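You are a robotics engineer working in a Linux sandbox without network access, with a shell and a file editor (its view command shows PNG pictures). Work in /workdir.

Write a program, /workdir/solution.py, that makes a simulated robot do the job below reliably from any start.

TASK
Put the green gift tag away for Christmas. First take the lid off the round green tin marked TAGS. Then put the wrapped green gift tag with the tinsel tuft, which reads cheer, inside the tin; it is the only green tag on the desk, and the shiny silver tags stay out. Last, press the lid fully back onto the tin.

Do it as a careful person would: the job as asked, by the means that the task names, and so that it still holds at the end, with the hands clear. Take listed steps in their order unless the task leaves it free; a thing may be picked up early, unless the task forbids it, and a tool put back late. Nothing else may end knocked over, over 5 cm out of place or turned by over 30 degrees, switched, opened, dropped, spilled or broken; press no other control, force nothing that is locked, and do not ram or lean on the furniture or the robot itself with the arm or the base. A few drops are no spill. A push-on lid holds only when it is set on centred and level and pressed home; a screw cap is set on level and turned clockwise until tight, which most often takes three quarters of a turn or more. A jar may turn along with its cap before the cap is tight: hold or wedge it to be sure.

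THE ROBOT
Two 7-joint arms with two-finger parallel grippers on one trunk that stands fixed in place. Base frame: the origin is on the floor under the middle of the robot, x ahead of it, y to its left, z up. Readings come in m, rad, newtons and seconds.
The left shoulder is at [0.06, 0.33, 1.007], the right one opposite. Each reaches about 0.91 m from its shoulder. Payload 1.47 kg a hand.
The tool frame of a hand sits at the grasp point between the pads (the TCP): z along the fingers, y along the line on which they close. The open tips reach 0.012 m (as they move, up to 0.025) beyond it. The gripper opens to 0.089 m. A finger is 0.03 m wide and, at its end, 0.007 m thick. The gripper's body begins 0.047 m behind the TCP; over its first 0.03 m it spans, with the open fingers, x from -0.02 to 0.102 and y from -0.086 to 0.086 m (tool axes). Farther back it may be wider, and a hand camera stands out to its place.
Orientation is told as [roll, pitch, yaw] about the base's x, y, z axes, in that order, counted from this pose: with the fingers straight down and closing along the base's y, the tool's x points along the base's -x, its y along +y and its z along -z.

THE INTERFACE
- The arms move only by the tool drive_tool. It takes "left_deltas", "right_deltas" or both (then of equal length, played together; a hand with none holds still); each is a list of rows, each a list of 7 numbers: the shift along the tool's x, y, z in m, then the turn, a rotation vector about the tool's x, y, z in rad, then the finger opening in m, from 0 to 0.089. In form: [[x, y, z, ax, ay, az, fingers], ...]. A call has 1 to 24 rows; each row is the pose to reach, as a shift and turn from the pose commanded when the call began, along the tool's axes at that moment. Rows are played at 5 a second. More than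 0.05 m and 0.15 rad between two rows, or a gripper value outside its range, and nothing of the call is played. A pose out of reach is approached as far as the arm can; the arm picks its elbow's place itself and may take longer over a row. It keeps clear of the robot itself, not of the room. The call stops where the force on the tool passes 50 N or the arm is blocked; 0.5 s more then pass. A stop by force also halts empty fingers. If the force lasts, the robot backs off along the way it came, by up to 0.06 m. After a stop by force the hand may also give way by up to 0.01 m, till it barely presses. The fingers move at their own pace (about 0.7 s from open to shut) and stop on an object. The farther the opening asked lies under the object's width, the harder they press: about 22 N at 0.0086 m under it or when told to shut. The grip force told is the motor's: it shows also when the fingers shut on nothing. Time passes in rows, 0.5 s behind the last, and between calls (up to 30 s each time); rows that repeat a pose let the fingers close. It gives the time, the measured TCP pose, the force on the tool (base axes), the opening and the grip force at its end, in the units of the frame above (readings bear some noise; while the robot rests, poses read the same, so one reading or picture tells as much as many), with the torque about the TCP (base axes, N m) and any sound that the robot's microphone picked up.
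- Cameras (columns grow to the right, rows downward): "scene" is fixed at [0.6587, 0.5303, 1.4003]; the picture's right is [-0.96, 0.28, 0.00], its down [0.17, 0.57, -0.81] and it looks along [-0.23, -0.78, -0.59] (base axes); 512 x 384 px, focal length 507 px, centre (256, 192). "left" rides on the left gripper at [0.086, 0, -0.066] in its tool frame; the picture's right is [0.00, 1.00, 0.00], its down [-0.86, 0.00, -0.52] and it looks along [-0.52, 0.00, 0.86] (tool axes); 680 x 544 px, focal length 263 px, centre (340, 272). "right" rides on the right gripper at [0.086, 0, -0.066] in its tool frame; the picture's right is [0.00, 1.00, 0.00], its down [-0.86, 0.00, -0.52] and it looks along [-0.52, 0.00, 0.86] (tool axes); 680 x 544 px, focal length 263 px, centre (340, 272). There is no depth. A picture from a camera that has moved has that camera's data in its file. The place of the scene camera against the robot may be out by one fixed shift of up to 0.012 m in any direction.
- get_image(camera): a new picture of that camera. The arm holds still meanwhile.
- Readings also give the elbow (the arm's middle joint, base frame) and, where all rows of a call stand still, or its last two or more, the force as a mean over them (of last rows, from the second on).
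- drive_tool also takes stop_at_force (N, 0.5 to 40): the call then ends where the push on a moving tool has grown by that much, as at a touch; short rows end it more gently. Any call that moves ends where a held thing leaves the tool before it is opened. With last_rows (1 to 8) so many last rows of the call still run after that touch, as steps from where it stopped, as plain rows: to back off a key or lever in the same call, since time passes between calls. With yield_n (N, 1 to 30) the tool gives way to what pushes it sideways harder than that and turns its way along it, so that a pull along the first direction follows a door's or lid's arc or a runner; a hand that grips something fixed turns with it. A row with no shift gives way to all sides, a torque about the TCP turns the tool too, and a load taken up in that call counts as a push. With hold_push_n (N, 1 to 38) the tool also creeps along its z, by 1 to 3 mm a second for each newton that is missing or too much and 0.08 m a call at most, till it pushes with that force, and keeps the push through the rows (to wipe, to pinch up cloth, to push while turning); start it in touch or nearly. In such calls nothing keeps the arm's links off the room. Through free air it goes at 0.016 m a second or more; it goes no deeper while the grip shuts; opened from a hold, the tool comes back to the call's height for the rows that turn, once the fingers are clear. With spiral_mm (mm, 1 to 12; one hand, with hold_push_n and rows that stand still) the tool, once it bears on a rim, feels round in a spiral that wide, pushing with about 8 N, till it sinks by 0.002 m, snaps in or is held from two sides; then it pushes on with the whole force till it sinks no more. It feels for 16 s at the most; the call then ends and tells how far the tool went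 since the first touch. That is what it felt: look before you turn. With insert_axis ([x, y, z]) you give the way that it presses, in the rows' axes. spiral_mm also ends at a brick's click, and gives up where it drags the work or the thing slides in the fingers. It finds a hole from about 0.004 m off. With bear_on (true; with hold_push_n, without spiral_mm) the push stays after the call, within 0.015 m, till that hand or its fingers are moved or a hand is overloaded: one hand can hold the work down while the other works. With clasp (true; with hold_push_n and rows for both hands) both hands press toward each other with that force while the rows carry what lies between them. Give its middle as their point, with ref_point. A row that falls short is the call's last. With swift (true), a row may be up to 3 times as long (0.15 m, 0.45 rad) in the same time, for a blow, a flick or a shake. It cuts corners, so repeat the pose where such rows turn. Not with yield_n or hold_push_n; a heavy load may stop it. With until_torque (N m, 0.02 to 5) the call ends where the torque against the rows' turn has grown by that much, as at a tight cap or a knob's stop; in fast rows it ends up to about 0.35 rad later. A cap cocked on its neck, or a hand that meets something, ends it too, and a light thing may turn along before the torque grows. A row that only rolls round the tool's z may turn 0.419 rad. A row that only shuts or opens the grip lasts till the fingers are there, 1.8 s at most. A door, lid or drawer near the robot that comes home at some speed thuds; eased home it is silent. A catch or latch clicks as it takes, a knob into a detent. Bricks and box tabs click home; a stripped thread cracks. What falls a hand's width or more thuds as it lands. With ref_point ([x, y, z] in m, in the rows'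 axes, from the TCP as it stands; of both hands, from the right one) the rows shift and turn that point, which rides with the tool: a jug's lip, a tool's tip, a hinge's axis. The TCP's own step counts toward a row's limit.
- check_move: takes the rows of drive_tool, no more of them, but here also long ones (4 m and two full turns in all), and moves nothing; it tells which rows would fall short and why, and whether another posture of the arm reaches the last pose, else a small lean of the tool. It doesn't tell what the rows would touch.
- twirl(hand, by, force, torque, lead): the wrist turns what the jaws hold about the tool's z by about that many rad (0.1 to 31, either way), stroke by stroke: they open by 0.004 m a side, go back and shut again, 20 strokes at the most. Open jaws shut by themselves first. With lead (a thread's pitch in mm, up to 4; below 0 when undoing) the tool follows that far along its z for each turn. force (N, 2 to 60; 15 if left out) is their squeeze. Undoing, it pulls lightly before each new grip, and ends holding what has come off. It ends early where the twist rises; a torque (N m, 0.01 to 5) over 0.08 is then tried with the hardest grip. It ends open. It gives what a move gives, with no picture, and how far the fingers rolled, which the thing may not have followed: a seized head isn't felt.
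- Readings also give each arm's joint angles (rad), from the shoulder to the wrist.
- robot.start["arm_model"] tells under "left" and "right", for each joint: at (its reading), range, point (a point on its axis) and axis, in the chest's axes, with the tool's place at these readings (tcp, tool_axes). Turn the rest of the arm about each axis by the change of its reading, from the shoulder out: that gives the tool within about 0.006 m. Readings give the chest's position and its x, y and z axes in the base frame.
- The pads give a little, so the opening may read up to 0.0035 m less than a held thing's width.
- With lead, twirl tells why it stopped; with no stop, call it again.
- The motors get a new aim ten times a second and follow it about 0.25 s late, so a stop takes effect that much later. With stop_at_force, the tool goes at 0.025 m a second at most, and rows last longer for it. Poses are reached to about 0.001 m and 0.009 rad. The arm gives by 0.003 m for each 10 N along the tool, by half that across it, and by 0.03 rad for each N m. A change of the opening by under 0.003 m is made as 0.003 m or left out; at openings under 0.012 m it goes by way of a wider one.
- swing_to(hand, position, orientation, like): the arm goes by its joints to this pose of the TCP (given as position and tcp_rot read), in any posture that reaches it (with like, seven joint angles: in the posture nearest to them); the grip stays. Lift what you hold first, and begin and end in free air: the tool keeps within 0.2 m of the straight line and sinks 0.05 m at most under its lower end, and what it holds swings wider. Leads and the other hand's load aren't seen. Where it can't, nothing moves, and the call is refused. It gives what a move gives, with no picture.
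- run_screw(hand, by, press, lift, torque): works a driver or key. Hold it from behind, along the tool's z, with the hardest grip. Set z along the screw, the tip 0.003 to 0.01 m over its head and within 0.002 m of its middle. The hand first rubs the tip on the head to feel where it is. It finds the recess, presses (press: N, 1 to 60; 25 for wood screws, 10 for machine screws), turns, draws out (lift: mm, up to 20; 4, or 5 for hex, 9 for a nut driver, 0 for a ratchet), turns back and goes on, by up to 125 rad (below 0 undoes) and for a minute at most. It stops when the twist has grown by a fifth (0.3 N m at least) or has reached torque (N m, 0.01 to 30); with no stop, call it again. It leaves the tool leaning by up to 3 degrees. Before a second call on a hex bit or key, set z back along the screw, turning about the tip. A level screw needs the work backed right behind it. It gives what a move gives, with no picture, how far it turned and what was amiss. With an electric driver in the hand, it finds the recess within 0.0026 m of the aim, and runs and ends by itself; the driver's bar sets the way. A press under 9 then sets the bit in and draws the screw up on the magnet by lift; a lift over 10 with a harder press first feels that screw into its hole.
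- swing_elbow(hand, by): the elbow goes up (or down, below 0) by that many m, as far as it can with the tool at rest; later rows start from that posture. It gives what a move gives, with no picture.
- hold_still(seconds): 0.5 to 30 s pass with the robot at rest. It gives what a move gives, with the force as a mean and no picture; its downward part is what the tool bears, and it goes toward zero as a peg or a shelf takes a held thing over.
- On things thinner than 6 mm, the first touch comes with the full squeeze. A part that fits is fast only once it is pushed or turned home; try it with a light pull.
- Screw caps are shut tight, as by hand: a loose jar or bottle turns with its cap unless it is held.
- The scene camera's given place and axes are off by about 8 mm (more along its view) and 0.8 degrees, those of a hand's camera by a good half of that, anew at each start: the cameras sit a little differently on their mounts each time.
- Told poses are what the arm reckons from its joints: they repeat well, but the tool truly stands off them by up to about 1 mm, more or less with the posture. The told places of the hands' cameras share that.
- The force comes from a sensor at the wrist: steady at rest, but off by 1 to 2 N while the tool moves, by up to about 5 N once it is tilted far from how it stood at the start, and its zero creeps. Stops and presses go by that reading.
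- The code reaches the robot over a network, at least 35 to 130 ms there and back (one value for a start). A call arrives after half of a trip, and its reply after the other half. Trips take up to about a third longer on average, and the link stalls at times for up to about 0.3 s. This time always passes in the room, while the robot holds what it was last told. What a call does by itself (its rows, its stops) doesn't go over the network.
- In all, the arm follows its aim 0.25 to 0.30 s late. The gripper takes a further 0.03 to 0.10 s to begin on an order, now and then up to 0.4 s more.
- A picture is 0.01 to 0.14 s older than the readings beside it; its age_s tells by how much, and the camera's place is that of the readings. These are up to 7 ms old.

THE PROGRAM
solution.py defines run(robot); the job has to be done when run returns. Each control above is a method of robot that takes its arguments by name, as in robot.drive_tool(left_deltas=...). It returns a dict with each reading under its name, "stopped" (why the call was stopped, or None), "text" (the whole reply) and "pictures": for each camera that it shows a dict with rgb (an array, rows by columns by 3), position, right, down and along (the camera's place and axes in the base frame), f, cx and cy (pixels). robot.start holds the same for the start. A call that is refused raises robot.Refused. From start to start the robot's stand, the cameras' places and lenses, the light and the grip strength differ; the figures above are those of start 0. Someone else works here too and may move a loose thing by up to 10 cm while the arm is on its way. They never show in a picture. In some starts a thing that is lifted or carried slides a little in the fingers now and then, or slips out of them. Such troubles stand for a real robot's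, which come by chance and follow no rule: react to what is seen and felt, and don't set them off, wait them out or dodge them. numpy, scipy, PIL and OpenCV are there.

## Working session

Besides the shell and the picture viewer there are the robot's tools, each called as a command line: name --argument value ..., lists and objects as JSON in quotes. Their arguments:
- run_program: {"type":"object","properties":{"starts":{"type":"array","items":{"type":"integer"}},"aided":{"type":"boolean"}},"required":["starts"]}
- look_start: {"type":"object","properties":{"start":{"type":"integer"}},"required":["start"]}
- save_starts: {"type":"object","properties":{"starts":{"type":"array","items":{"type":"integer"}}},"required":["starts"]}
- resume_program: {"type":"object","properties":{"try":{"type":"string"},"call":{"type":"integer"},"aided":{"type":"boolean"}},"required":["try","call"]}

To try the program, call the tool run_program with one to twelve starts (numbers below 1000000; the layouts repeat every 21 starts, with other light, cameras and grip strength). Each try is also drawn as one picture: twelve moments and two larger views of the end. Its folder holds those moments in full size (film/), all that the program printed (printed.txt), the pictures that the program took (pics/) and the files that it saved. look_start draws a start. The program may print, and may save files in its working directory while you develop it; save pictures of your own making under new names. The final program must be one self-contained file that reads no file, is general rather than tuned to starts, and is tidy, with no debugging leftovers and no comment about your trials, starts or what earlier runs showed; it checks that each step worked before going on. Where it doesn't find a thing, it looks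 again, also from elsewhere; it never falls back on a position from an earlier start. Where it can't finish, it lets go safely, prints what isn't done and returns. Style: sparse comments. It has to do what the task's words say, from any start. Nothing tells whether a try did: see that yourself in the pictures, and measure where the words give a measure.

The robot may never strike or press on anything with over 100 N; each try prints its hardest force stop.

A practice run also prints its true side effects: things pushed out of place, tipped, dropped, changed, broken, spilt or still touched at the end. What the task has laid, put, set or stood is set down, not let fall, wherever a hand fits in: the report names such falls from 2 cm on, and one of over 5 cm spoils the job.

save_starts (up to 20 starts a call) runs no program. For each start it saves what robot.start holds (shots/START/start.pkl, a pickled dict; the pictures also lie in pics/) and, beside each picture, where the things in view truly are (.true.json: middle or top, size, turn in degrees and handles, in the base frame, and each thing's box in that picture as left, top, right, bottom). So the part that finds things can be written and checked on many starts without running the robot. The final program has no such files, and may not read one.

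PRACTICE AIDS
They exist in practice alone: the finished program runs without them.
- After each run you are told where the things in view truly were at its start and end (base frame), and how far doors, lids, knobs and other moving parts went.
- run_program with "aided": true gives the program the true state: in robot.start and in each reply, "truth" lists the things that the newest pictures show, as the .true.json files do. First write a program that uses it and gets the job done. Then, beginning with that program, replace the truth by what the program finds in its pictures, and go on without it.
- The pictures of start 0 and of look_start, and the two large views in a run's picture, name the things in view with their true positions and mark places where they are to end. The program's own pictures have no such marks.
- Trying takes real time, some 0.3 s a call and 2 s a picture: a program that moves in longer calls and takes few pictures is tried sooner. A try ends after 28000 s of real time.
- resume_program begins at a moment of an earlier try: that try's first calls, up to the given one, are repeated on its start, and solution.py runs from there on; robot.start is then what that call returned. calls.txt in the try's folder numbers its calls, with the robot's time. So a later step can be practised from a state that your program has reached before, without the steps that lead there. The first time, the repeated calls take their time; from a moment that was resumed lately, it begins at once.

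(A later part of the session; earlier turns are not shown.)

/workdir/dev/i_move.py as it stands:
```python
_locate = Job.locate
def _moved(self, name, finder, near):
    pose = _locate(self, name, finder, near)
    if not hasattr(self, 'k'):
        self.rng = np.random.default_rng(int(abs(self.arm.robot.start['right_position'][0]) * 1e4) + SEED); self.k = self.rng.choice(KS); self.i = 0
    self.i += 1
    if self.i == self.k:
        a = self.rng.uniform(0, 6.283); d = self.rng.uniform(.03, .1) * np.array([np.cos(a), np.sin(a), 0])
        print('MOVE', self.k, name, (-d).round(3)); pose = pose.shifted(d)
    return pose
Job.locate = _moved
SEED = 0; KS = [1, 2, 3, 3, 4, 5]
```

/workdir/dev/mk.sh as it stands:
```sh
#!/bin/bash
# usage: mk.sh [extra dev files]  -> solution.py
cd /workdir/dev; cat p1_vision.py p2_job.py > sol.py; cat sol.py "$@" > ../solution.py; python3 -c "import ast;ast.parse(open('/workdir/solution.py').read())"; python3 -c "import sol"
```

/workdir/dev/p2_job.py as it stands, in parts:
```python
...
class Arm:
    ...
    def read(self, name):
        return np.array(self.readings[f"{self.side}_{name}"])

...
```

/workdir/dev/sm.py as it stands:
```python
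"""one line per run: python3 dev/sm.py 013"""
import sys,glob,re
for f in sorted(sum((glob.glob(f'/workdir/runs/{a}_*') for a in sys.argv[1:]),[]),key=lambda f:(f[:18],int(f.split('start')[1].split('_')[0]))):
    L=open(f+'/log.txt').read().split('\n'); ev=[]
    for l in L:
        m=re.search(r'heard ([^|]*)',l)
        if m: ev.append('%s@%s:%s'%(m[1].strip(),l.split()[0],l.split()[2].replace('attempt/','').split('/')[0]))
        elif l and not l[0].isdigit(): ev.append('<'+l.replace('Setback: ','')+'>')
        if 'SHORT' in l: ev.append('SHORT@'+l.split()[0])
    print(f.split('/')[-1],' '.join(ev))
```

run_program --starts '[42,45,47,49]' --aided true

```text
start 42: the program ran to its end; ended at 243 s after 154 calls; force stops 0; side effects: none; picture: runs/032_start42/film.png
truly, at the start (base frame, m): tag tin middle [0.62, -0.15, 0.801], turned -90.0 degrees; gift tag middle [0.6, 0.09, 0.833], turned -90.0 degrees; pearl beads jar middle [0.6, 0.09, 0.792], turned -90.0 degrees; lid middle [0.62, -0.15, 0.847], turned -90.0 degrees
truly, at the end (base frame, m): tag tin middle [0.619, -0.152, 0.801], turned -90.0 degrees; gift tag middle [0.643, -0.164, 0.768], turned -119.0 degrees; lid middle [0.619, -0.152, 0.847], turned -91.0 degrees
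truly, parts that move: cover of the winter card turns from 0 (shut) to 170 (open) degrees: -0 at the start, -0 to -0 on the way, -0 at the end
Done.

start 45: the program ran to its end; ended at 333 s after 201 calls; force stops 0; side effects: none; picture: runs/032_start45/film.png
truly, at the start (base frame, m): tag tin middle [0.62, -0.15, 0.801], turned -90.0 degrees; gift tag middle [0.6, 0.09, 0.833], turned -90.0 degrees; lid middle [0.62, -0.15, 0.847], turned -90.0 degrees; pearl beads jar middle [0.6, 0.09, 0.792], turned -90.0 degrees
truly, at the end (base frame, m): tag tin middle [0.62, -0.15, 0.801], turned -90.0 degrees; gift tag middle [0.643, -0.159, 0.768], turned 60.0 degrees; lid middle [0.62, -0.15, 0.847], turned -91.0 degrees
truly, parts that move: cover of the winter card turns from 0 (shut) to 170 (open) degrees: -0 at the start, -0 to -0 on the way, -0 at the end
Done.

start 47: the program ran to its end; ended at 222 s after 146 calls; force stops 0; side effects: none; picture: runs/032_start47/film.png
truly, at the start (base frame, m): tag tin middle [0.62, -0.1, 0.801], turned -90.0 degrees; gift tag middle [0.6, 0.14, 0.833], turned -90.0 degrees; lid middle [0.62, -0.1, 0.847], turned -90.0 degrees; pearl beads jar middle [0.6, 0.14, 0.792], turned -90.0 degrees
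truly, at the end (base frame, m): tag tin middle [0.62, -0.101, 0.801], turned -90.0 degrees; gift tag middle [0.647, -0.116, 0.768], turned -28.0 degrees; lid middle [0.62, -0.101, 0.847], turned -90.0 degrees; jar lid middle [0.6, 0.14, 0.822], turned -90.0 degrees
truly, parts that move: cover of the winter card turns from 0 (shut) to 170 (open) degrees: -0 at the start, -0 to -0 on the way, -0 at the end
Done.

start 49: the program ran to its end; ended at 475 s after 272 calls; force stops 0; side effects: tag cheer was dropped, not set down; gift tag was let fall 7 cm into its place; picture: runs/032_start49/film.png
truly, at the start (base frame, m): tag tin middle [0.57, -0.05, 0.801], turned -90.0 degrees; gift tag middle [0.55, 0.19, 0.833], turned -90.0 degrees; lid middle [0.57, -0.05, 0.847], turned -90.0 degrees; pearl beads jar middle [0.55, 0.19, 0.792], turned -90.0 degrees
truly, at the end (base frame, m): tag tin middle [0.57, -0.05, 0.801], turned -90.0 degrees; gift tag middle [0.519, 0.152, 0.8], turned -102.0 degrees; jar lid middle [0.55, 0.19, 0.822], turned -90.0 degrees; pearl beads jar middle [0.55, 0.19, 0.792], turned -90.0 degrees
truly, parts that move: cover of the winter card turns from 0 (shut) to 170 (open) degrees: -0 at the start, -0 to -0 on the way, -0 at the end
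Not done: put the green tag into the tin, press the lid back on.
```

```bash
cd /workdir && python3 dev/sm.py 032
```

```text
032_start42 pop@18:open_tin <LOOK q 0.80 shift 1.9 lean 0.00 up 1> <INJECT drop at 0.05> <the fingers are empty.> <LOOK q 0.62 shift 1.6 lean 0.00 up 1> <LOOK q 0.60 shift 0.8 lean 0.00 up 1> <LOOK q 0.61 shift 1.8 lean 0.00 up 1> <LOOK q 0.62 shift 1.8 lean 0.00 up 1> snap@134:seat_lid <Done.>
032_start45 pop@18:open_tin <LOOK q 0.91 shift 0.6 lean 0.00 up 1> <INJECT drop at 0.19> <the fingers are empty.> <LOOK q 0.61 shift 2.0 lean 0.00 up -1> <LOOK q 0.61 shift 1.6 lean 0.00 up -1> <LOOK q 0.66 shift 3.0 lean 0.00 up -1> <LOOK q 0.67 shift 2.9 lean 0.00 up -1> <LOOK q 0.67 shift 2.5 lean 0.00 up -1> <LOOK q 0.62 shift 2.4 lean 0.00 up -1> <LOOK q 0.66 shift 2.7 lean 0.00 up -1> <LOOK q 0.77 shift 2.1 lean 0.00 up -1> snap@181:seat_lid <Done.>
032_start47 pop@17:open_tin thud@20:open_tin <the fingers are empty.> <LOOK q 0.80 shift 3.0 lean 0.00 up 1> <INJECT drop at 0.26> <the fingers are empty.> <LOOK q 0.64 shift 1.9 lean 0.00 up -1> <LOOK q 0.62 shift 1.7 lean 0.00 up -1> <LOOK q 0.66 shift 3.3 lean 0.00 up -1> snap@125:seat_lid <Done.>
032_start49 pop@18:open_tin <LOOK q 0.81 shift 1.8 lean 0.00 up 1> <INJECT drop at 0.17> <the fingers are empty.> SHORT@52 SHORT@57 SHORT@58 SHORT@59 SHORT@60 SHORT@61 SHORT@62 SHORT@65 <the green tag is not in sight.> SHORT@77 SHORT@82 SHORT@83 SHORT@84 SHORT@85 SHORT@86 SHORT@87 SHORT@90 <the green tag is not in sight.> SHORT@102 SHORT@107 SHORT@108 SHORT@109 SHORT@110 SHORT@111 SHORT@112 SHORT@115 <the green tag is not in sight.> SHORT@127 SHORT@132 SHORT@133 SHORT@134 SHORT@135 SHORT@136 SHORT@137 SHORT@140 <the green tag is not in sight.> SHORT@151 SHORT@156 SHORT@157 SHORT@158 SHORT@159 SHORT@160 SHORT@161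 SHORT@164 <the green tag is not in sight.> SHORT@175 SHORT@180 SHORT@181 SHORT@182 SHORT@183 SHORT@184 SHORT@185 SHORT@188 <the green tag is not in sight.> SHORT@191 SHORT@201 SHORT@206 SHORT@207 SHORT@208 SHORT@209 SHORT@210 SHORT@211 SHORT@214 <the green tag is not in sight.> SHORT@217 SHORT@228 SHORT@233 SHORT@234 SHORT@235 SHORT@236 SHORT@237 SHORT@238 SHORT@241 <the green tag is not in sight.> SHORT@254 SHORT@259 SHORT@260 SHORT@261 SHORT@262 SHORT@263 SHORT@264 SHORT@267 <the green tag is not in sight.> <Not done: put the green tag into the tin, press the lid back on.>
```

```bash
cd /workdir/dev && sed -i 's/^SEED = 0; KS = .*/SEED = 0; KS = [3]/' i_move.py && ./mk.sh wrap.py i_move.py
```

```text
(no output)
```

run_program --starts '[63,64,65,66,67,68,69,70,71,72]' --aided true

```text
start 63: the program ran to its end; ended at 157 s after 106 calls; force stops 0; side effects: none; picture: runs/033_start63/film.png
truly, at the start (base frame, m): tag tin middle [0.62, -0.15, 0.801], turned -90.0 degrees; gift tag middle [0.6, 0.09, 0.833], turned -90.0 degrees; lid middle [0.62, -0.15, 0.847], turned -90.0 degrees; pearl beads jar middle [0.6, 0.09, 0.792], turned -90.0 degrees
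truly, at the end (base frame, m): tag tin middle [0.62, -0.151, 0.801], turned -90.0 degrees; gift tag middle [0.645, -0.158, 0.768], turned -117.0 degrees; lid middle [0.62, -0.151, 0.847], turned -90.0 degrees
truly, parts that move: cover of the winter card turns from 0 (shut) to 170 (open) degrees: -0 at the start, -0 to -0 on the way, -0 at the end
Done.

start 64: the program ran to its end; ended at 155 s after 105 calls; force stops 0; side effects: none; picture: runs/033_start64/film.png
truly, at the start (base frame, m): tag tin middle [0.57, -0.05, 0.801], turned -90.0 degrees; gift tag middle [0.55, 0.19, 0.833], turned -90.0 degrees; lid middle [0.57, -0.05, 0.847], turned -90.0 degrees; pearl beads jar middle [0.55, 0.19, 0.792], turned -90.0 degrees
truly, at the end (base frame, m): tag tin middle [0.569, -0.051, 0.801], turned -90.0 degrees; gift tag middle [0.593, -0.062, 0.768], turned -119.0 degrees; lid middle [0.569, -0.051, 0.847], turned -85.0 degrees; jar lid middle [0.55, 0.19, 0.822], turned -90.0 degrees; pearl beads jar middle [0.55, 0.19, 0.792], turned -90.0 degrees
truly, parts that move: cover of the winter card turns from 0 (shut) to 170 (open) degrees: -0 at the start, -0 to -0 on the way, -0 at the end
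Done.

start 65: the program ran to its end; ended at 161 s after 104 calls; force stops 0; side effects: none; picture: runs/033_start65/film.png
truly, at the start (base frame, m): tag tin middle [0.62, -0.1, 0.801], turned -90.0 degrees; gift tag middle [0.6, 0.14, 0.833], turned -90.0 degrees; lid middle [0.62, -0.1, 0.847], turned -90.0 degrees; pearl beads jar middle [0.6, 0.14, 0.792], turned -90.0 degrees
truly, at the end (base frame, m): tag tin middle [0.62, -0.1, 0.801], turned -90.0 degrees; gift tag middle [0.644, -0.111, 0.768], turned -119.0 degrees; lid middle [0.62, -0.1, 0.847], turned -90.0 degrees
truly, parts that move: cover of the winter card turns from 0 (shut) to 170 (open) degrees: -0 at the start, -0 to -0 on the way, -0 at the end
Done.

start 66: the program ran to its end; ended at 198 s after 144 calls; force stops 0; side effects: none; picture: runs/033_start66/film.png
truly, at the start (base frame, m): tag tin middle [0.62, -0.15, 0.801], turned -90.0 degrees; gift tag middle [0.6, 0.09, 0.833], turned -90.0 degrees; jar lid middle [0.6, 0.09, 0.822], turned -90.0 degrees; pearl beads jar middle [0.6, 0.09, 0.792], turned -90.0 degrees; lid middle [0.62, -0.15, 0.847], turned -90.0 degrees
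truly, at the end (base frame, m): tag tin middle [0.619, -0.15, 0.801], turned -90.0 degrees; gift tag middle [0.643, -0.161, 0.768], turned -118.0 degrees; lid middle [0.619, -0.15, 0.847], turned -93.0 degrees
truly, parts that move: cover of the winter card turns from 0 (shut) to 170 (open) degrees: -0 at the start, -0 to -0 on the way, -0 at the end
Done.

start 67: the program ran to its end; ended at 154 s after 106 calls; force stops 0; side effects: none; picture: runs/033_start67/film.png
truly, at the start (base frame, m): tag tin middle [0.57, -0.05, 0.801], turned -90.0 degrees; gift tag middle [0.55, 0.19, 0.833], turned -90.0 degrees; lid middle [0.57, -0.05, 0.847], turned -90.0 degrees; pearl beads jar middle [0.55, 0.19, 0.792], turned -90.0 degrees
truly, at the end (base frame, m): tag tin middle [0.57, -0.05, 0.801], turned -90.0 degrees; gift tag middle [0.594, -0.062, 0.768], turned -119.0 degrees; lid middle [0.57, -0.05, 0.847], turned -91.0 degrees; jar lid middle [0.55, 0.19, 0.822], turned -90.0 degrees; pearl beads jar middle [0.55, 0.19, 0.792], turned -90.0 degrees
truly, parts that move: cover of the winter card turns from 0 (shut) to 170 (open) degrees: -0 at the start, -0 to -0 on the way, -0 at the end
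Done.

start 68: the program ran to its end; ended at 160 s after 105 calls; force stops 0; side effects: none; picture: runs/033_start68/film.png
truly, at the start (base frame, m): tag tin middle [0.62, -0.1, 0.801], turned -90.0 degrees; gift tag middle [0.6, 0.14, 0.833], turned -90.0 degrees; lid middle [0.62, -0.1, 0.847], turned -90.0 degrees; pearl beads jar middle [0.6, 0.14, 0.792], turned -90.0 degrees
truly, at the end (base frame, m): tag tin middle [0.622, -0.099, 0.801], turned -90.0 degrees; gift tag middle [0.646, -0.112, 0.768], turned -121.0 degrees; lid middle [0.622, -0.099, 0.847], turned -90.0 degrees
truly, parts that move: cover of the winter card turns from 0 (shut) to 170 (open) degrees: -0 at the start, -0 to -0 on the way, -0 at the end
Done.

start 69: the program ran to its end; ended at 154 s after 106 calls; force stops 0; side effects: none; picture: runs/033_start69/film.png
truly, at the start (base frame, m): tag tin middle [0.62, -0.15, 0.801], turned -90.0 degrees; gift tag middle [0.6, 0.09, 0.833], turned -90.0 degrees; lid middle [0.62, -0.15, 0.847], turned -90.0 degrees; pearl beads jar middle [0.6, 0.09, 0.792], turned -90.0 degrees
truly, at the end (base frame, m): tag tin middle [0.62, -0.151, 0.801], turned -90.0 degrees; gift tag middle [0.644, -0.161, 0.768], turned -118.0 degrees; lid middle [0.62, -0.151, 0.847], turned -88.0 degrees
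truly, parts that move: cover of the winter card turns from 0 (shut) to 170 (open) degrees: -0 at the start, -0 to -0 on the way, -0 at the end
Done.

start 70: the program ran to its end; ended at 157 s after 104 calls; force stops 0; side effects: none; picture: runs/033_start70/film.png
truly, at the start (base frame, m): tag tin middle [0.57, -0.05, 0.801], turned -90.0 degrees; gift tag middle [0.55, 0.19, 0.833], turned -90.0 degrees; lid middle [0.57, -0.05, 0.847], turned -90.0 degrees; pearl beads jar middle [0.55, 0.19, 0.792], turned -90.0 degrees
truly, at the end (base frame, m): tag tin middle [0.568, -0.051, 0.801], turned -90.0 degrees; gift tag middle [0.592, -0.062, 0.768], turned -119.0 degrees; lid middle [0.568, -0.051, 0.846], turned -90.0 degrees; jar lid middle [0.55, 0.19, 0.822], turned -90.0 degrees; pearl beads jar middle [0.55, 0.19, 0.792], turned -90.0 degrees
truly, parts that move: cover of the winter card turns from 0 (shut) to 170 (open) degrees: -0 at the start, -0 to -0 on the way, -0 at the end
Done.

start 71: the program ran to its end; ended at 157 s after 107 calls; force stops 0; side effects: none; picture: runs/033_start71/film.png
truly, at the start (base frame, m): tag tin middle [0.62, -0.1, 0.801], turned -90.0 degrees; gift tag middle [0.6, 0.14, 0.833], turned -90.0 degrees; lid middle [0.62, -0.1, 0.847], turned -90.0 degrees; pearl beads jar middle [0.6, 0.14, 0.792], turned -90.0 degrees
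truly, at the end (base frame, m): tag tin middle [0.619, -0.1, 0.801], turned -90.0 degrees; gift tag middle [0.643, -0.113, 0.768], turned -120.0 degrees; lid middle [0.619, -0.1, 0.847], turned -90.0 degrees
truly, parts that move: cover of the winter card turns from 0 (shut) to 170 (open) degrees: -0 at the start, -0 to -0 on the way, -0 at the end
Done.

start 72: the program ran to its end; ended at 184 s after 134 calls; force stops 0; side effects: none; picture: runs/033_start72/film.png
truly, at the start (base frame, m): tag tin middle [0.62, -0.15, 0.801], turned -90.0 degrees; gift tag middle [0.6, 0.09, 0.833], turned -90.0 degrees; lid middle [0.62, -0.15, 0.847], turned -90.0 degrees; pearl beads jar middle [0.6, 0.09, 0.792], turned -90.0 degrees
truly, at the end (base frame, m): tag tin middle [0.621, -0.151, 0.801], turned -90.0 degrees; gift tag middle [0.645, -0.164, 0.768], turned -117.0 degrees; lid middle [0.621, -0.151, 0.848], turned -91.0 degrees
truly, parts that move: cover of the winter card turns from 0 (shut) to 170 (open) degrees: -0 at the start, -0 to -0 on the way, -0 at the end
Done.
```

```bash
cd /workdir && python3 dev/sm.py 033 | cut -c1-600
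```

```text
033_start63 pop@18:open_tin <MOVE 3 green tag [ 0.08   0.028 -0.   ]> <LOOK q 0.11 shift 10.1 lean 0.00 up 1> <the tag is no longer where it was.> <LOOK q 0.80 shift 1.1 lean 0.00 up 1> snap@87:seat_lid <Done.>
033_start64 pop@17:open_tin <MOVE 3 green tag [ 0.039 -0.005 -0.   ]> <LOOK q 0.24 shift 27.6 lean 0.00 up 1> <the tag is no longer where it was.> <LOOK q 0.80 shift 1.4 lean 0.00 up 1> snap@87:seat_lid <Done.>
033_start65 pop@18:open_tin <MOVE 3 green tag [-0.024  0.028 -0.   ]> <LOOK q 0.29 shift 35.4 lean 0.00 up 1> <the tag is no longer where it was.> <LOOK q 0.78 shift 1.0 lean 0.00 up 1> snap@85:seat_lid <Done.>
033_start66 pop@18:open_tin <MOVE 3 green tag [-0.012 -0.031 -0.   ]> <LOOK q 0.31 shift 30.1 lean 0.00 up 1> <the tag is no longer where it was.> <LOOK q 0.90 shift 1.5 lean 0.00 up 1> <the fingers are empty.> <the fingers are empty.> snap@125:seat_lid <Done.>
033_start67 pop@17:open_tin <MOVE 3 green tag [ 0.049  0.047 -0.   ]> <LOOK q 0.14 shift 31.2 lean 0.00 up 1> <the tag is no longer where it was.> <LOOK q 0.81 shift 1.7 lean 0.00 up 1> snap@86:seat_lid <Done.>
033_start68 pop@17:open_tin <MOVE 3 green tag [-0.003 -0.098 -0.   ]> <LOOK q 0.06 shift 24.6 lean 0.00 up 1> <the tag is no longer where it was.> <LOOK q 0.77 shift 0.4 lean 0.00 up 1> snap@86:seat_lid <Done.>
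033_start69 pop@18:open_tin <MOVE 3 green tag [-0.051 -0.058 -0.   ]> <LOOK q 0.18 shift 1.1 lean 0.00 up 1> <the tag is no longer where it was.> <LOOK q 0.86 shift 2.1 lean 0.00 up 1> snap@86:seat_lid <Done.>
033_start70 pop@18:open_tin <MOVE 3 green tag [-0.069 -0.046 -0.   ]> <LOOK q 0.13 shift 11.5 lean 0.00 up 1> <the tag is no longer where it was.> <LOOK q 0.79 shift 2.1 lean 0.00 up 1> snap@85:seat_lid pop@86:seat_lid snap@87:seat_lid <Done.>
033_start71 pop@18:open_tin <MOVE 3 green tag [ 0.072 -0.045 -0.   ]> <LOOK q 0.30 shift 5.6 lean 0.00 up 1> <the tag is no longer where it was.> <LOOK q 0.86 shift 1.0 lean 0.00 up 1> snap@88:seat_lid <Done.>
033_start72 pop@18:open_tin <the fingers are empty.> <MOVE 3 open tin [-0.037  0.047 -0.   ]> <LOOK q 0.78 shift 2.7 lean 0.00 up 1> <the fingers are empty.> thud@90:seat_lid <the fingers are empty.> snap@116:seat_lid <Done.>
```

```bash
cd /workdir/dev && sed -i '/# DEV$/d' p1_vision.py p2_job.py && ./mk.sh && cp sol.py v3_good.py && grep -n "DEV\|print(" ../solution.py; awk 'length>100' ../solution.py; wc -l ../solution.py; python3 -m pyflakes ../solution.py 2>&1 | head; python3 - <<'E'
import ast,re
s=open('/workdir/solution.py').read()
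t=ast.parse(s)
names=set()
for n in ast.walk(t):
    if isinstance(n,(ast.FunctionDef,ast.ClassDef)): names.add(n.name)
    if isinstance(n,ast.Name): names.add(n.id)
    if isinstance(n,ast.Attribute) and isinstance(n.value,ast.Name) and n.value.id=='self': names.add(n.attr)
    if isinstance(n,ast.alias): names.add(n.asname or n.name)
print([n for n in names if len(re.findall(r'\b'+n+r'\b',s))<2])
E
```

```text
868:            print(f"Setback: {setback}.")
874:    print(f"Not done: {', '.join(undone)}." if undone else "Done.")
874 ../solution.py
python3.13: No module named pyflakes
['sorted', 'Exception', 'zip', 'staticmethod', 'getattr', 'str', 'bool', 'dict']
```

run_program --starts '[210,211,212,213,214,215,216,217,218,219,220,221]'

```text
start 210: the program ran to its end; ended at 131 s after 90 calls; force stops 0; side effects: none; picture: runs/034_start210/film.png
truly, at the start (base frame, m): tag tin middle [0.62, -0.15, 0.801], turned -90.0 degrees; gift tag middle [0.6, 0.09, 0.833], turned -90.0 degrees; lid middle [0.62, -0.15, 0.847], turned -90.0 degrees; pearl beads jar middle [0.6, 0.09, 0.792], turned -90.0 degrees
truly, at the end (base frame, m): tag tin middle [0.619, -0.151, 0.801], turned -90.0 degrees; gift tag middle [0.643, -0.162, 0.768], turned -118.0 degrees; lid middle [0.619, -0.151, 0.847], turned -90.0 degrees
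truly, parts that move: cover of the winter card turns from 0 (shut) to 170 (open) degrees: -0 at the start, -0 to -0 on the way, -0 at the end
Done.

start 211: the program ran to its end; ended at 135 s after 91 calls; force stops 0; side effects: none; picture: runs/034_start211/film.png
truly, at the start (base frame, m): tag tin middle [0.57, -0.05, 0.801], turned -90.0 degrees; gift tag middle [0.55, 0.19, 0.833], turned -90.0 degrees; lid middle [0.57, -0.05, 0.847], turned -90.0 degrees; pearl beads jar middle [0.55, 0.19, 0.792], turned -90.0 degrees
truly, at the end (base frame, m): tag tin middle [0.569, -0.05, 0.801], turned -90.0 degrees; gift tag middle [0.593, -0.061, 0.768], turned -118.0 degrees; lid middle [0.569, -0.05, 0.847], turned -91.0 degrees; jar lid middle [0.55, 0.19, 0.822], turned -90.0 degrees; pearl beads jar middle [0.55, 0.19, 0.792], turned -90.0 degrees
truly, parts that move: cover of the winter card turns from 0 (shut) to 170 (open) degrees: -0 at the start, -0 to -0 on the way, -0 at the end
Done.

start 212: the program ran to its end; ended at 139 s after 90 calls; force stops 0; side effects: none; picture: runs/034_start212/film.png
truly, at the start (base frame, m): tag tin middle [0.62, -0.1, 0.801], turned -90.0 degrees; gift tag middle [0.6, 0.14, 0.833], turned -90.0 degrees; jar lid middle [0.6, 0.14, 0.822], turned -90.0 degrees; lid middle [0.62, -0.1, 0.847], turned -90.0 degrees; pearl beads jar middle [0.6, 0.14, 0.792], turned -90.0 degrees
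truly, at the end (base frame, m): tag tin middle [0.621, -0.1, 0.801], turned -90.0 degrees; gift tag middle [0.646, -0.109, 0.768], turned -119.0 degrees; lid middle [0.622, -0.1, 0.848], turned -90.0 degrees
truly, parts that move: cover of the winter card turns from 0 (shut) to 170 (open) degrees: -0 at the start, -0 to -0 on the way, -0 at the end
Done.

start 213: the program ran to its end; ended at 129 s after 91 calls; force stops 0; side effects: none; picture: runs/034_start213/film.png
truly, at the start (base frame, m): tag tin middle [0.62, -0.15, 0.801], turned -90.0 degrees; gift tag middle [0.6, 0.09, 0.833], turned -90.0 degrees; jar lid middle [0.6, 0.09, 0.822], turned -90.0 degrees; pearl beads jar middle [0.6, 0.09, 0.792], turned -90.0 degrees; lid middle [0.62, -0.15, 0.847], turned -90.0 degrees
truly, at the end (base frame, m): tag tin middle [0.619, -0.15, 0.801], turned -90.0 degrees; gift tag middle [0.644, -0.162, 0.768], turned -119.0 degrees; lid middle [0.619, -0.15, 0.847], turned -90.0 degrees
truly, parts that move: cover of the winter card turns from 0 (shut) to 170 (open) degrees: -0 at the start, -0 to -0 on the way, -0 at the end
Done.

start 214: the program ran to its end; ended at 135 s after 90 calls; force stops 0; side effects: none; picture: runs/034_start214/film.png
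truly, at the start (base frame, m): tag tin middle [0.57, -0.05, 0.801], turned -90.0 degrees; gift tag middle [0.55, 0.19, 0.833], turned -90.0 degrees; lid middle [0.57, -0.05, 0.847], turned -90.0 degrees; pearl beads jar middle [0.55, 0.19, 0.792], turned -90.0 degrees
truly, at the end (base frame, m): tag tin middle [0.57, -0.05, 0.801], turned -90.0 degrees; gift tag middle [0.594, -0.062, 0.768], turned -119.0 degrees; lid middle [0.57, -0.05, 0.847], turned -89.0 degrees; jar lid middle [0.55, 0.19, 0.822], turned -90.0 degrees; pearl beads jar middle [0.55, 0.19, 0.792], turned -90.0 degrees
truly, parts that move: cover of the winter card turns from 0 (shut) to 170 (open) degrees: -0 at the start, -0 to -0 on the way, -0 at the end
Done.

start 215: the program ran to its end; ended at 133 s after 91 calls; force stops 0; side effects: none; picture: runs/034_start215/film.png
truly, at the start (base frame, m): tag tin middle [0.62, -0.1, 0.801], turned -90.0 degrees; gift tag middle [0.6, 0.14, 0.833], turned -90.0 degrees; lid middle [0.62, -0.1, 0.847], turned -90.0 degrees; jar lid middle [0.6, 0.14, 0.822], turned -90.0 degrees; pearl beads jar middle [0.6, 0.14, 0.792], turned -90.0 degrees
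truly, at the end (base frame, m): tag tin middle [0.618, -0.102, 0.801], turned -90.0 degrees; gift tag middle [0.642, -0.112, 0.768], turned -120.0 degrees; lid middle [0.618, -0.103, 0.846], turned -89.0 degrees
truly, parts that move: cover of the winter card turns from 0 (shut) to 170 (open) degrees: -0 at the start, -0 to -0 on the way, -0 at the end
Done.

start 216: the program ran to its end; ended at 129 s after 89 calls; force stops 0; side effects: none; picture: runs/034_start216/film.png
truly, at the start (base frame, m): tag tin middle [0.62, -0.15, 0.801], turned -90.0 degrees; gift tag middle [0.6, 0.09, 0.833], turned -90.0 degrees; pearl beads jar middle [0.6, 0.09, 0.792], turned -90.0 degrees; lid middle [0.62, -0.15, 0.847], turned -90.0 degrees
truly, at the end (base frame, m): tag tin middle [0.618, -0.151, 0.801], turned -90.0 degrees; gift tag middle [0.642, -0.165, 0.768], turned -118.0 degrees; lid middle [0.618, -0.151, 0.847], turned -90.0 degrees
truly, parts that move: cover of the winter card turns from 0 (shut) to 170 (open) degrees: -0 at the start, -0 to -0 on the way, -0 at the end
Done.

start 217: the program ran to its end; ended at 137 s after 91 calls; force stops 0; side effects: none; picture: runs/034_start217/film.png
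truly, at the start (base frame, m): tag tin middle [0.57, -0.05, 0.801], turned -90.0 degrees; gift tag middle [0.55, 0.19, 0.833], turned -90.0 degrees; lid middle [0.57, -0.05, 0.847], turned -90.0 degrees; pearl beads jar middle [0.55, 0.19, 0.792], turned -90.0 degrees
truly, at the end (base frame, m): tag tin middle [0.57, -0.052, 0.801], turned -90.0 degrees; gift tag middle [0.594, -0.063, 0.768], turned -118.0 degrees; lid middle [0.57, -0.052, 0.847], turned -90.0 degrees; jar lid middle [0.55, 0.19, 0.822], turned -90.0 degrees; pearl beads jar middle [0.55, 0.19, 0.792], turned -90.0 degrees
truly, parts that move: cover of the winter card turns from 0 (shut) to 170 (open) degrees: -0 at the start, -0 to -0 on the way, -0 at the end
Done.

start 218: the program ran to its end; ended at 132 s after 90 calls; force stops 0; side effects: none; picture: runs/034_start218/film.png
truly, at the start (base frame, m): tag tin middle [0.62, -0.1, 0.801], turned -90.0 degrees; gift tag middle [0.6, 0.14, 0.833], turned -90.0 degrees; lid middle [0.62, -0.1, 0.847], turned -90.0 degrees; pearl beads jar middle [0.6, 0.14, 0.792], turned -90.0 degrees
truly, at the end (base frame, m): tag tin middle [0.621, -0.101, 0.801], turned -90.0 degrees; gift tag middle [0.645, -0.112, 0.768], turned -119.0 degrees; lid middle [0.621, -0.101, 0.847], turned -90.0 degrees; jar lid middle [0.6, 0.14, 0.822], turned -90.0 degrees
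truly, parts that move: cover of the winter card turns from 0 (shut) to 170 (open) degrees: -0 at the start, -0 to -0 on the way, -0 at the end
Done.

start 219: the program ran to its end; ended at 152 s after 110 calls; force stops 0; side effects: none; picture: runs/034_start219/film.png
truly, at the start (base frame, m): tag tin middle [0.62, -0.15, 0.801], turned -90.0 degrees; gift tag middle [0.6, 0.09, 0.833], turned -90.0 degrees; lid middle [0.62, -0.15, 0.847], turned -90.0 degrees; pearl beads jar middle [0.6, 0.09, 0.792], turned -90.0 degrees
truly, at the end (base frame, m): tag tin middle [0.619, -0.15, 0.801], turned -90.0 degrees; gift tag middle [0.643, -0.161, 0.768], turned -119.0 degrees; lid middle [0.619, -0.15, 0.847], turned -90.0 degrees
truly, parts that move: cover of the winter card turns from 0 (shut) to 170 (open) degrees: -0 at the start, -0 to -0 on the way, -0 at the end
Setback: the fingers are empty.
Done.

start 220: the program ran to its end; ended at 133 s after 93 calls; force stops 0; side effects: none; picture: runs/034_start220/film.png
truly, at the start (base frame, m): tag tin middle [0.57, -0.05, 0.801], turned -90.0 degrees; gift tag middle [0.55, 0.19, 0.833], turned -90.0 degrees; lid middle [0.57, -0.05, 0.847], turned -90.0 degrees; pearl beads jar middle [0.55, 0.19, 0.792], turned -90.0 degrees
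truly, at the end (base frame, m): tag tin middle [0.57, -0.05, 0.801], turned -90.0 degrees; gift tag middle [0.595, -0.056, 0.768], turned -115.0 degrees; lid middle [0.57, -0.05, 0.847], turned -89.0 degrees; jar lid middle [0.55, 0.19, 0.822], turned -90.0 degrees; pearl beads jar middle [0.55, 0.19, 0.792], turned -90.0 degrees
truly, parts that move: cover of the winter card turns from 0 (shut) to 170 (open) degrees: -0 at the start, -0 to -0 on the way, -0 at the end
Setback: the fingers are empty.
Done.

start 221: the program ran to its end; ended at 136 s after 90 calls; force stops 0; side effects: none; picture: runs/034_start221/film.png
truly, at the start (base frame, m): tag tin middle [0.62, -0.1, 0.801], turned -90.0 degrees; gift tag middle [0.6, 0.14, 0.833], turned -90.0 degrees; lid middle [0.62, -0.1, 0.847], turned -90.0 degrees; pearl beads jar middle [0.6, 0.14, 0.792], turned -90.0 degrees
truly, at the end (base frame, m): tag tin middle [0.62, -0.101, 0.801], turned -90.0 degrees; gift tag middle [0.644, -0.113, 0.768], turned -117.0 degrees; lid middle [0.62, -0.102, 0.846], turned -94.0 degrees; jar lid middle [0.6, 0.14, 0.822], turned -90.0 degrees
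truly, parts that move: cover of the winter card turns from 0 (shut) to 170 (open) degrees: -0 at the start, -0 to -0 on the way, -0 at the end
Done.
```

View /workdir/runs/034_start219/film.png

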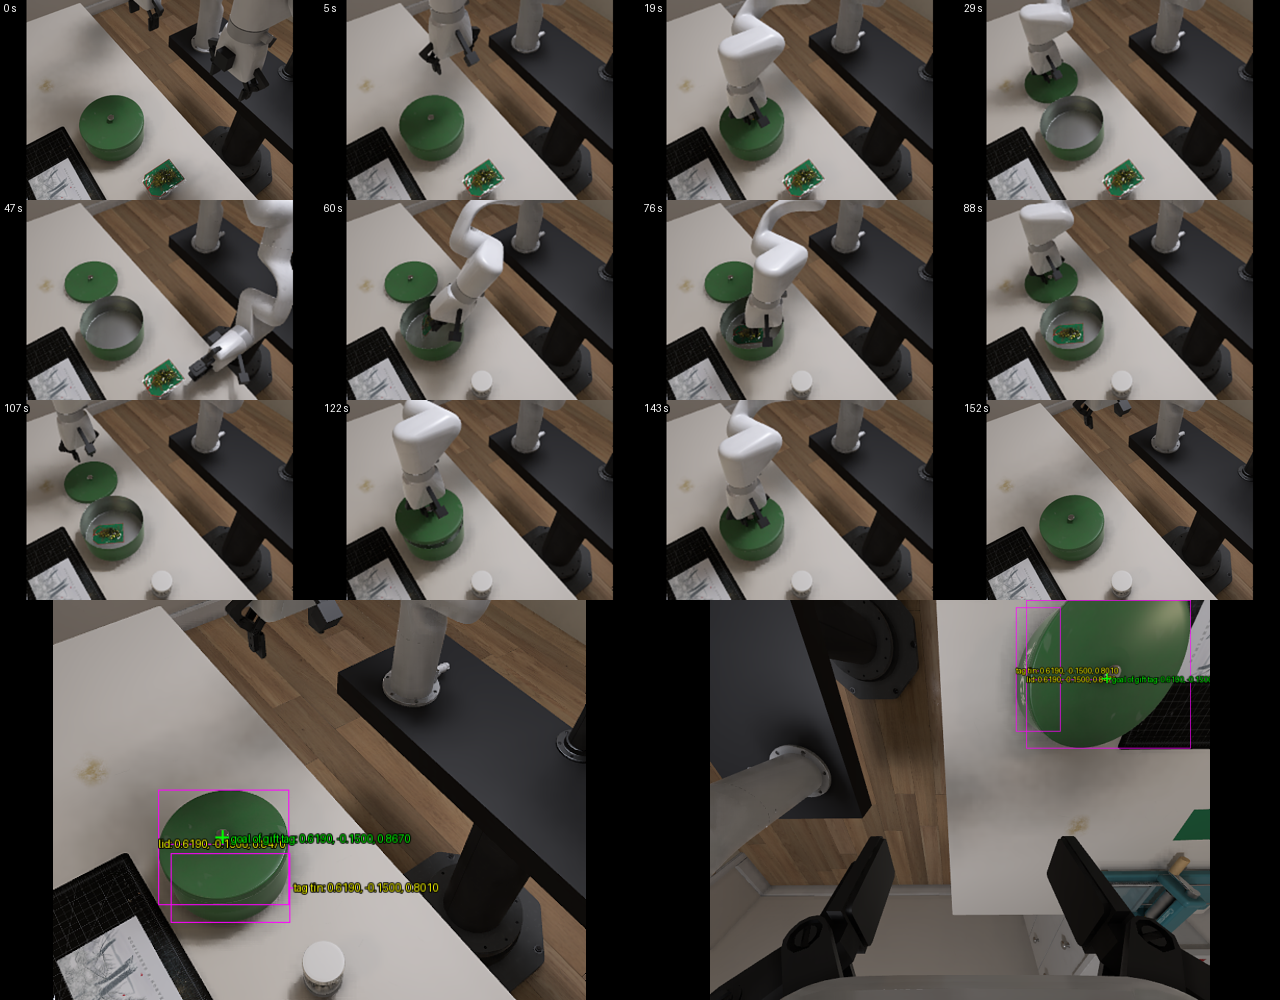

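```bash
cd /workdir/runs && ls 034_start219; head -c 2500 034_start219/calls.txt; echo; cat 034_start219/printed.txt | head
```

```text
calls.txt
film
film.png
pics
printed.txt
solution.py
1 0.1 s get_image
2 0.3 s get_image
3 0.5 s get_image
4 3.3 s drive_tool
5 5.4 s swing_to
6 6.8 s drive_tool
7 6.8 s get_image
8 7.2 s get_image
9 9.2 s drive_tool
10 9.3 s get_image
11 11.6 s drive_tool
12 11.7 s get_image
13 13.2 s drive_tool
14 15.7 s drive_tool
15 16.8 s drive_tool
16 17.6 s drive_tool
17 18.8 s drive_tool
18 20.6 s drive_tool
19 23.9 s drive_tool
20 25.5 s drive_tool
21 28.2 s drive_tool
22 29.2 s drive_tool
23 30.2 s drive_tool
24 31.8 s drive_tool
25 32.8 s drive_tool
26 34.6 s drive_tool
27 34.6 s get_image
28 34.8 s get_image
29 38.3 s drive_tool
30 38.3 s get_image
31 41.2 s drive_tool
32 42.2 s drive_tool
33 42.2 s get_image
34 46.5 s drive_tool
35 49.1 s drive_tool
36 50.1 s drive_tool
37 51.1 s drive_tool
38 52.7 s drive_tool
39 56.1 s drive_tool
40 56.1 s get_image
41 60.3 s drive_tool
42 63.2 s drive_tool
43 64.3 s drive_tool
44 65.4 s drive_tool
45 66.2 s drive_tool
46 68.6 s drive_tool
47 69.6 s drive_tool
48 70.6 s drive_tool
49 74.0 s drive_tool
50 76.2 s drive_tool
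51 77.2 s drive_tool
52 78.6 s drive_tool
53 78.6 s get_image
54 80.8 s drive_tool
55 81.5 s drive_tool
56 81.6 s get_image
57 83.1 s drive_tool
58 84.5 s drive_tool
59 84.6 s get_image
60 85.9 s drive_tool
61 88.5 s drive_tool
62 89.5 s drive_tool
63 90.3 s drive_tool
64 91.5 s drive_tool
65 93.3 s drive_tool
66 94.6 s drive_tool
67 98.0 s drive_tool
68 99.3 s drive_tool
69 100.1 s drive_tool
70 100.2 s get_image
71 102.3 s drive_tool
72 102.4 s get_image
73 104.5 s drive_tool
74 105.3 s drive_tool
75 105.4 s get_image
76 106.9 s drive_tool
77 108.3 s drive_tool
78 108.3 s get_image
79 109.7 s drive_tool
80 112.2 s drive_tool
81 113.3 s drive_tool
82 114.1 s drive_tool
83 115.3 s drive_tool
84 117.0 s drive_tool
85 118.7 s drive_tool
86 121.9 s drive_tool
87 122.7 s drive_tool
88 122.7 s get_image
89 124.4 s drive_tool
90 127.0 s drive_tool
91 128.3 s drive_tool
92 129.5 s drive_tool
93 130.5 s drive_tool
94 131.5 s drive_tool
95 132.5 s drive_tool
96 132.6 s get_image
97 133.8 s drive_tool
98 133.9 s get_image
99 135.4 s drive_tool
100 137.9 s drive_tool
101 139.0 s drive_tool
102 142.5 s drive_tool
103 143.6 s drive_tool
104 144.4 s drive_tool
105 146.1 s drive_tool
106 147.1 s drive_tool
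107 148.1 s drive_tool
108 149.1 s drive_tool
109 149.2 s get_image
110 152.0 s drive_tool

Setback: the fingers are empty.
Done.
```

run_program --starts '[2310,2311,2312,2313,2314,2315,2316,2317,2318,2319,2320,2321]'

```text
start 2310: the program ran to its end; ended at 130 s after 90 calls; force stops 0; side effects: none; picture: runs/035_start2310/film.png
truly, at the start (base frame, m): tag tin middle [0.62, -0.15, 0.801], turned -90.0 degrees; gift tag middle [0.6, 0.09, 0.833], turned -90.0 degrees; pearl beads jar middle [0.6, 0.09, 0.792], turned -90.0 degrees; lid middle [0.62, -0.15, 0.847], turned -90.0 degrees
truly, at the end (base frame, m): tag tin middle [0.62, -0.15, 0.801], turned -90.0 degrees; gift tag middle [0.645, -0.161, 0.768], turned -119.0 degrees; lid middle [0.62, -0.15, 0.847], turned -90.0 degrees
truly, parts that move: cover of the winter card turns from 0 (shut) to 170 (open) degrees: -0 at the start, -0 to -0 on the way, -0 at the end
Done.

start 2311: the program ran to its end; ended at 135 s after 92 calls; force stops 0; side effects: none; picture: runs/035_start2311/film.png
truly, at the start (base frame, m): tag tin middle [0.57, -0.05, 0.801], turned -90.0 degrees; gift tag middle [0.55, 0.19, 0.833], turned -90.0 degrees; pearl beads jar middle [0.55, 0.19, 0.792], turned -90.0 degrees; lid middle [0.57, -0.05, 0.847], turned -90.0 degrees; paper sheet middle [0.731, 0.305, 0.761], its own corners [[0.71, 0.432, 0.759], [0.607, 0.338, 0.759], [0.752, 0.178, 0.762], [0.855, 0.272, 0.762]], 100% lying open; paper sheet middle [0.734, 0.31, 0.761], its own corners [[0.71, 0.436, 0.759], [0.609, 0.34, 0.759], [0.757, 0.183, 0.762], [0.859, 0.279, 0.762]], 100% lying open
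truly, at the end (base frame, m): tag tin middle [0.569, -0.05, 0.801], turned -90.0 degrees; gift tag middle [0.594, -0.054, 0.768], turned -113.0 degrees; lid middle [0.569, -0.05, 0.847], turned -85.0 degrees; jar lid middle [0.55, 0.19, 0.822], turned -90.0 degrees; pearl beads jar middle [0.55, 0.19, 0.792], turned -90.0 degrees
truly, parts that move: cover of the winter card turns from 0 (shut) to 170 (open) degrees: -0 at the start, -0 to -0 on the way, -0 at the end
Setback: the fingers are empty.
Done.

start 2312: the program ran to its end; ended at 134 s after 89 calls; force stops 0; side effects: none; picture: runs/035_start2312/film.png
truly, at the start (base frame, m): tag tin middle [0.62, -0.1, 0.801], turned -90.0 degrees; gift tag middle [0.6, 0.14, 0.833], turned -90.0 degrees; pearl beads jar middle [0.6, 0.14, 0.792], turned -90.0 degrees; lid middle [0.62, -0.1, 0.847], turned -90.0 degrees
truly, at the end (base frame, m): tag tin middle [0.619, -0.1, 0.801], turned -90.0 degrees; gift tag middle [0.643, -0.112, 0.768], turned -118.0 degrees; lid middle [0.619, -0.1, 0.847], turned -90.0 degrees
truly, parts that move: cover of the winter card turns from 0 (shut) to 170 (open) degrees: -0 at the start, -0 to -0 on the way, -0 at the end
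Done.

start 2313: the program ran to its end; ended at 134 s after 88 calls; force stops 0; side effects: none; picture: runs/035_start2313/film.png
truly, at the start (base frame, m): tag tin middle [0.62, -0.15, 0.801], turned -90.0 degrees; gift tag middle [0.6, 0.09, 0.833], turned -90.0 degrees; lid middle [0.62, -0.15, 0.847], turned -90.0 degrees; pearl beads jar middle [0.6, 0.09, 0.792], turned -90.0 degrees
truly, at the end (base frame, m): tag tin middle [0.62, -0.151, 0.801], turned -90.0 degrees; gift tag middle [0.644, -0.162, 0.768], turned -119.0 degrees; lid middle [0.62, -0.151, 0.847], turned -91.0 degrees
truly, parts that move: cover of the winter card turns from 0 (shut) to 170 (open) degrees: -0 at the start, -0 to -0 on the way, -0 at the end
Done.

start 2314: the program ran to its end; ended at 143 s after 89 calls; force stops 0; side effects: none; picture: runs/035_start2314/film.png
truly, at the start (base frame, m): tag tin middle [0.57, -0.05, 0.801], turned -90.0 degrees; gift tag middle [0.55, 0.19, 0.833], turned -90.0 degrees; lid middle [0.57, -0.05, 0.847], turned -90.0 degrees; pearl beads jar middle [0.55, 0.19, 0.792], turned -90.0 degrees
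truly, at the end (base frame, m): tag tin middle [0.571, -0.05, 0.801], turned -90.0 degrees; gift tag middle [0.595, -0.062, 0.768], turned -119.0 degrees; lid middle [0.571, -0.05, 0.847], turned -90.0 degrees; jar lid middle [0.55, 0.19, 0.822], turned -90.0 degrees; pearl beads jar middle [0.55, 0.19, 0.792], turned -90.0 degrees
truly, parts that move: cover of the winter card turns from 0 (shut) to 170 (open) degrees: -0 at the start, -0 to -0 on the way, -0 at the end
Done.

start 2315: the program ran to its end; ended at 128 s after 90 calls; force stops 0; side effects: none; picture: runs/035_start2315/film.png
truly, at the start (base frame, m): tag tin middle [0.62, -0.1, 0.801], turned -90.0 degrees; gift tag middle [0.6, 0.14, 0.833], turned -90.0 degrees; pearl beads jar middle [0.6, 0.14, 0.792], turned -90.0 degrees; lid middle [0.62, -0.1, 0.847], turned -90.0 degrees
truly, at the end (base frame, m): tag tin middle [0.621, -0.1, 0.801], turned -90.0 degrees; gift tag middle [0.645, -0.113, 0.768], turned -118.0 degrees; lid middle [0.621, -0.101, 0.846], turned -90.0 degrees
truly, parts that move: cover of the winter card turns from 0 (shut) to 170 (open) degrees: -0 at the start, -0 to -0 on the way, -0 at the end
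Done.

start 2316: the program ran to its end; ended at 132 s after 88 calls; force stops 0; side effects: none; picture: runs/035_start2316/film.png
truly, at the start (base frame, m): tag tin middle [0.62, -0.15, 0.801], turned -90.0 degrees; gift tag middle [0.6, 0.09, 0.833], turned -90.0 degrees; lid middle [0.62, -0.15, 0.847], turned -90.0 degrees; pearl beads jar middle [0.6, 0.09, 0.792], turned -90.0 degrees
truly, at the end (base frame, m): tag tin middle [0.621, -0.15, 0.801], turned -90.0 degrees; gift tag middle [0.645, -0.162, 0.768], turned -119.0 degrees; lid middle [0.621, -0.151, 0.848], turned -90.0 degrees; jar lid middle [0.6, 0.09, 0.822], turned -90.0 degrees
truly, parts that move: cover of the winter card turns from 0 (shut) to 170 (open) degrees: -0 at the start, -0 to -0 on the way, -0 at the end
Done.

start 2317: the program ran to its end; ended at 134 s after 91 calls; force stops 0; side effects: none; picture: runs/035_start2317/film.png
truly, at the start (base frame, m): tag tin middle [0.57, -0.05, 0.801], turned -90.0 degrees; gift tag middle [0.55, 0.19, 0.833], turned -90.0 degrees; pearl beads jar middle [0.55, 0.19, 0.792], turned -90.0 degrees; lid middle [0.57, -0.05, 0.847], turned -90.0 degrees; paper sheet middle [0.731, 0.305, 0.761], its own corners [[0.71, 0.432, 0.759], [0.607, 0.338, 0.759], [0.752, 0.178, 0.762], [0.855, 0.272, 0.762]], 100% lying open; paper sheet middle [0.734, 0.31, 0.761], its own corners [[0.71, 0.436, 0.759], [0.609, 0.34, 0.759], [0.757, 0.183, 0.762], [0.859, 0.279, 0.762]], 100% lying open
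truly, at the end (base frame, m): tag tin middle [0.571, -0.051, 0.801], turned -90.0 degrees; gift tag middle [0.596, -0.059, 0.768], turned -116.0 degrees; lid middle [0.571, -0.051, 0.847], turned -89.0 degrees; jar lid middle [0.55, 0.19, 0.822], turned -90.0 degrees; pearl beads jar middle [0.55, 0.19, 0.792], turned -90.0 degrees
truly, parts that move: cover of the winter card turns from 0 (shut) to 170 (open) degrees: -0 at the start, -0 to -0 on the way, -0 at the end
Done.

start 2318: the program ran to its end; ended at 135 s after 90 calls; force stops 0; side effects: none; picture: runs/035_start2318/film.png
truly, at the start (base frame, m): tag tin middle [0.62, -0.1, 0.801], turned -90.0 degrees; gift tag middle [0.6, 0.14, 0.833], turned -90.0 degrees; lid middle [0.62, -0.1, 0.847], turned -90.0 degrees; pearl beads jar middle [0.6, 0.14, 0.792], turned -90.0 degrees
truly, at the end (base frame, m): tag tin middle [0.62, -0.101, 0.801], turned -90.0 degrees; gift tag middle [0.644, -0.114, 0.768], turned -120.0 degrees; lid middle [0.62, -0.101, 0.847], turned -90.0 degrees
truly, parts that move: cover of the winter card turns from 0 (shut) to 170 (open) degrees: -0 at the start, -0 to -0 on the way, -0 at the end
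Done.

start 2319: the program ran to its end; ended at 137 s after 90 calls; force stops 0; side effects: none; picture: runs/035_start2319/film.png
truly, at the start (base frame, m): tag tin middle [0.62, -0.15, 0.801], turned -90.0 degrees; gift tag middle [0.6, 0.09, 0.833], turned -90.0 degrees; lid middle [0.62, -0.15, 0.847], turned -90.0 degrees; pearl beads jar middle [0.6, 0.09, 0.792], turned -90.0 degrees
truly, at the end (base frame, m): tag tin middle [0.619, -0.15, 0.801], turned -90.0 degrees; gift tag middle [0.643, -0.162, 0.768], turned -119.0 degrees; lid middle [0.619, -0.15, 0.847], turned -90.0 degrees
truly, parts that move: cover of the winter card turns from 0 (shut) to 170 (open) degrees: -0 at the start, -0 to -0 on the way, -0 at the end
Done.

start 2320: the program ran to its end; ended at 133 s after 93 calls; force stops 0; side effects: none; picture: runs/035_start2320/film.png
truly, at the start (base frame, m): tag tin middle [0.57, -0.05, 0.801], turned -90.0 degrees; gift tag middle [0.55, 0.19, 0.833], turned -90.0 degrees; lid middle [0.57, -0.05, 0.847], turned -90.0 degrees; pearl beads jar middle [0.55, 0.19, 0.792], turned -90.0 degrees
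truly, at the end (base frame, m): tag tin middle [0.57, -0.051, 0.801], turned -90.0 degrees; gift tag middle [0.594, -0.062, 0.768], turned -119.0 degrees; lid middle [0.57, -0.051, 0.848], turned -90.0 degrees; jar lid middle [0.55, 0.19, 0.822], turned -90.0 degrees; pearl beads jar middle [0.55, 0.19, 0.792], turned -90.0 degrees
truly, parts that move: cover of the winter card turns from 0 (shut) to 170 (open) degrees: -0 at the start, -0 to -0 on the way, -0 at the end
Done.

start 2321: the program ran to its end; ended at 133 s after 89 calls; force stops 0; side effects: none; picture: runs/035_start2321/film.png
truly, at the start (base frame, m): tag tin middle [0.62, -0.1, 0.801], turned -90.0 degrees; gift tag middle [0.6, 0.14, 0.833], turned -90.0 degrees; lid middle [0.62, -0.1, 0.847], turned -90.0 degrees; pearl beads jar middle [0.6, 0.14, 0.792], turned -90.0 degrees
truly, at the end (base frame, m): tag tin middle [0.62, -0.101, 0.801], turned -90.0 degrees; gift tag middle [0.644, -0.109, 0.768], turned -119.0 degrees; lid middle [0.62, -0.101, 0.847], turned -90.0 degrees; jar lid middle [0.6, 0.14, 0.822], turned -90.0 degrees
truly, parts that move: cover of the winter card turns from 0 (shut) to 170 (open) degrees: -0 at the start, -0 to -0 on the way, -0 at the end
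Done.
```

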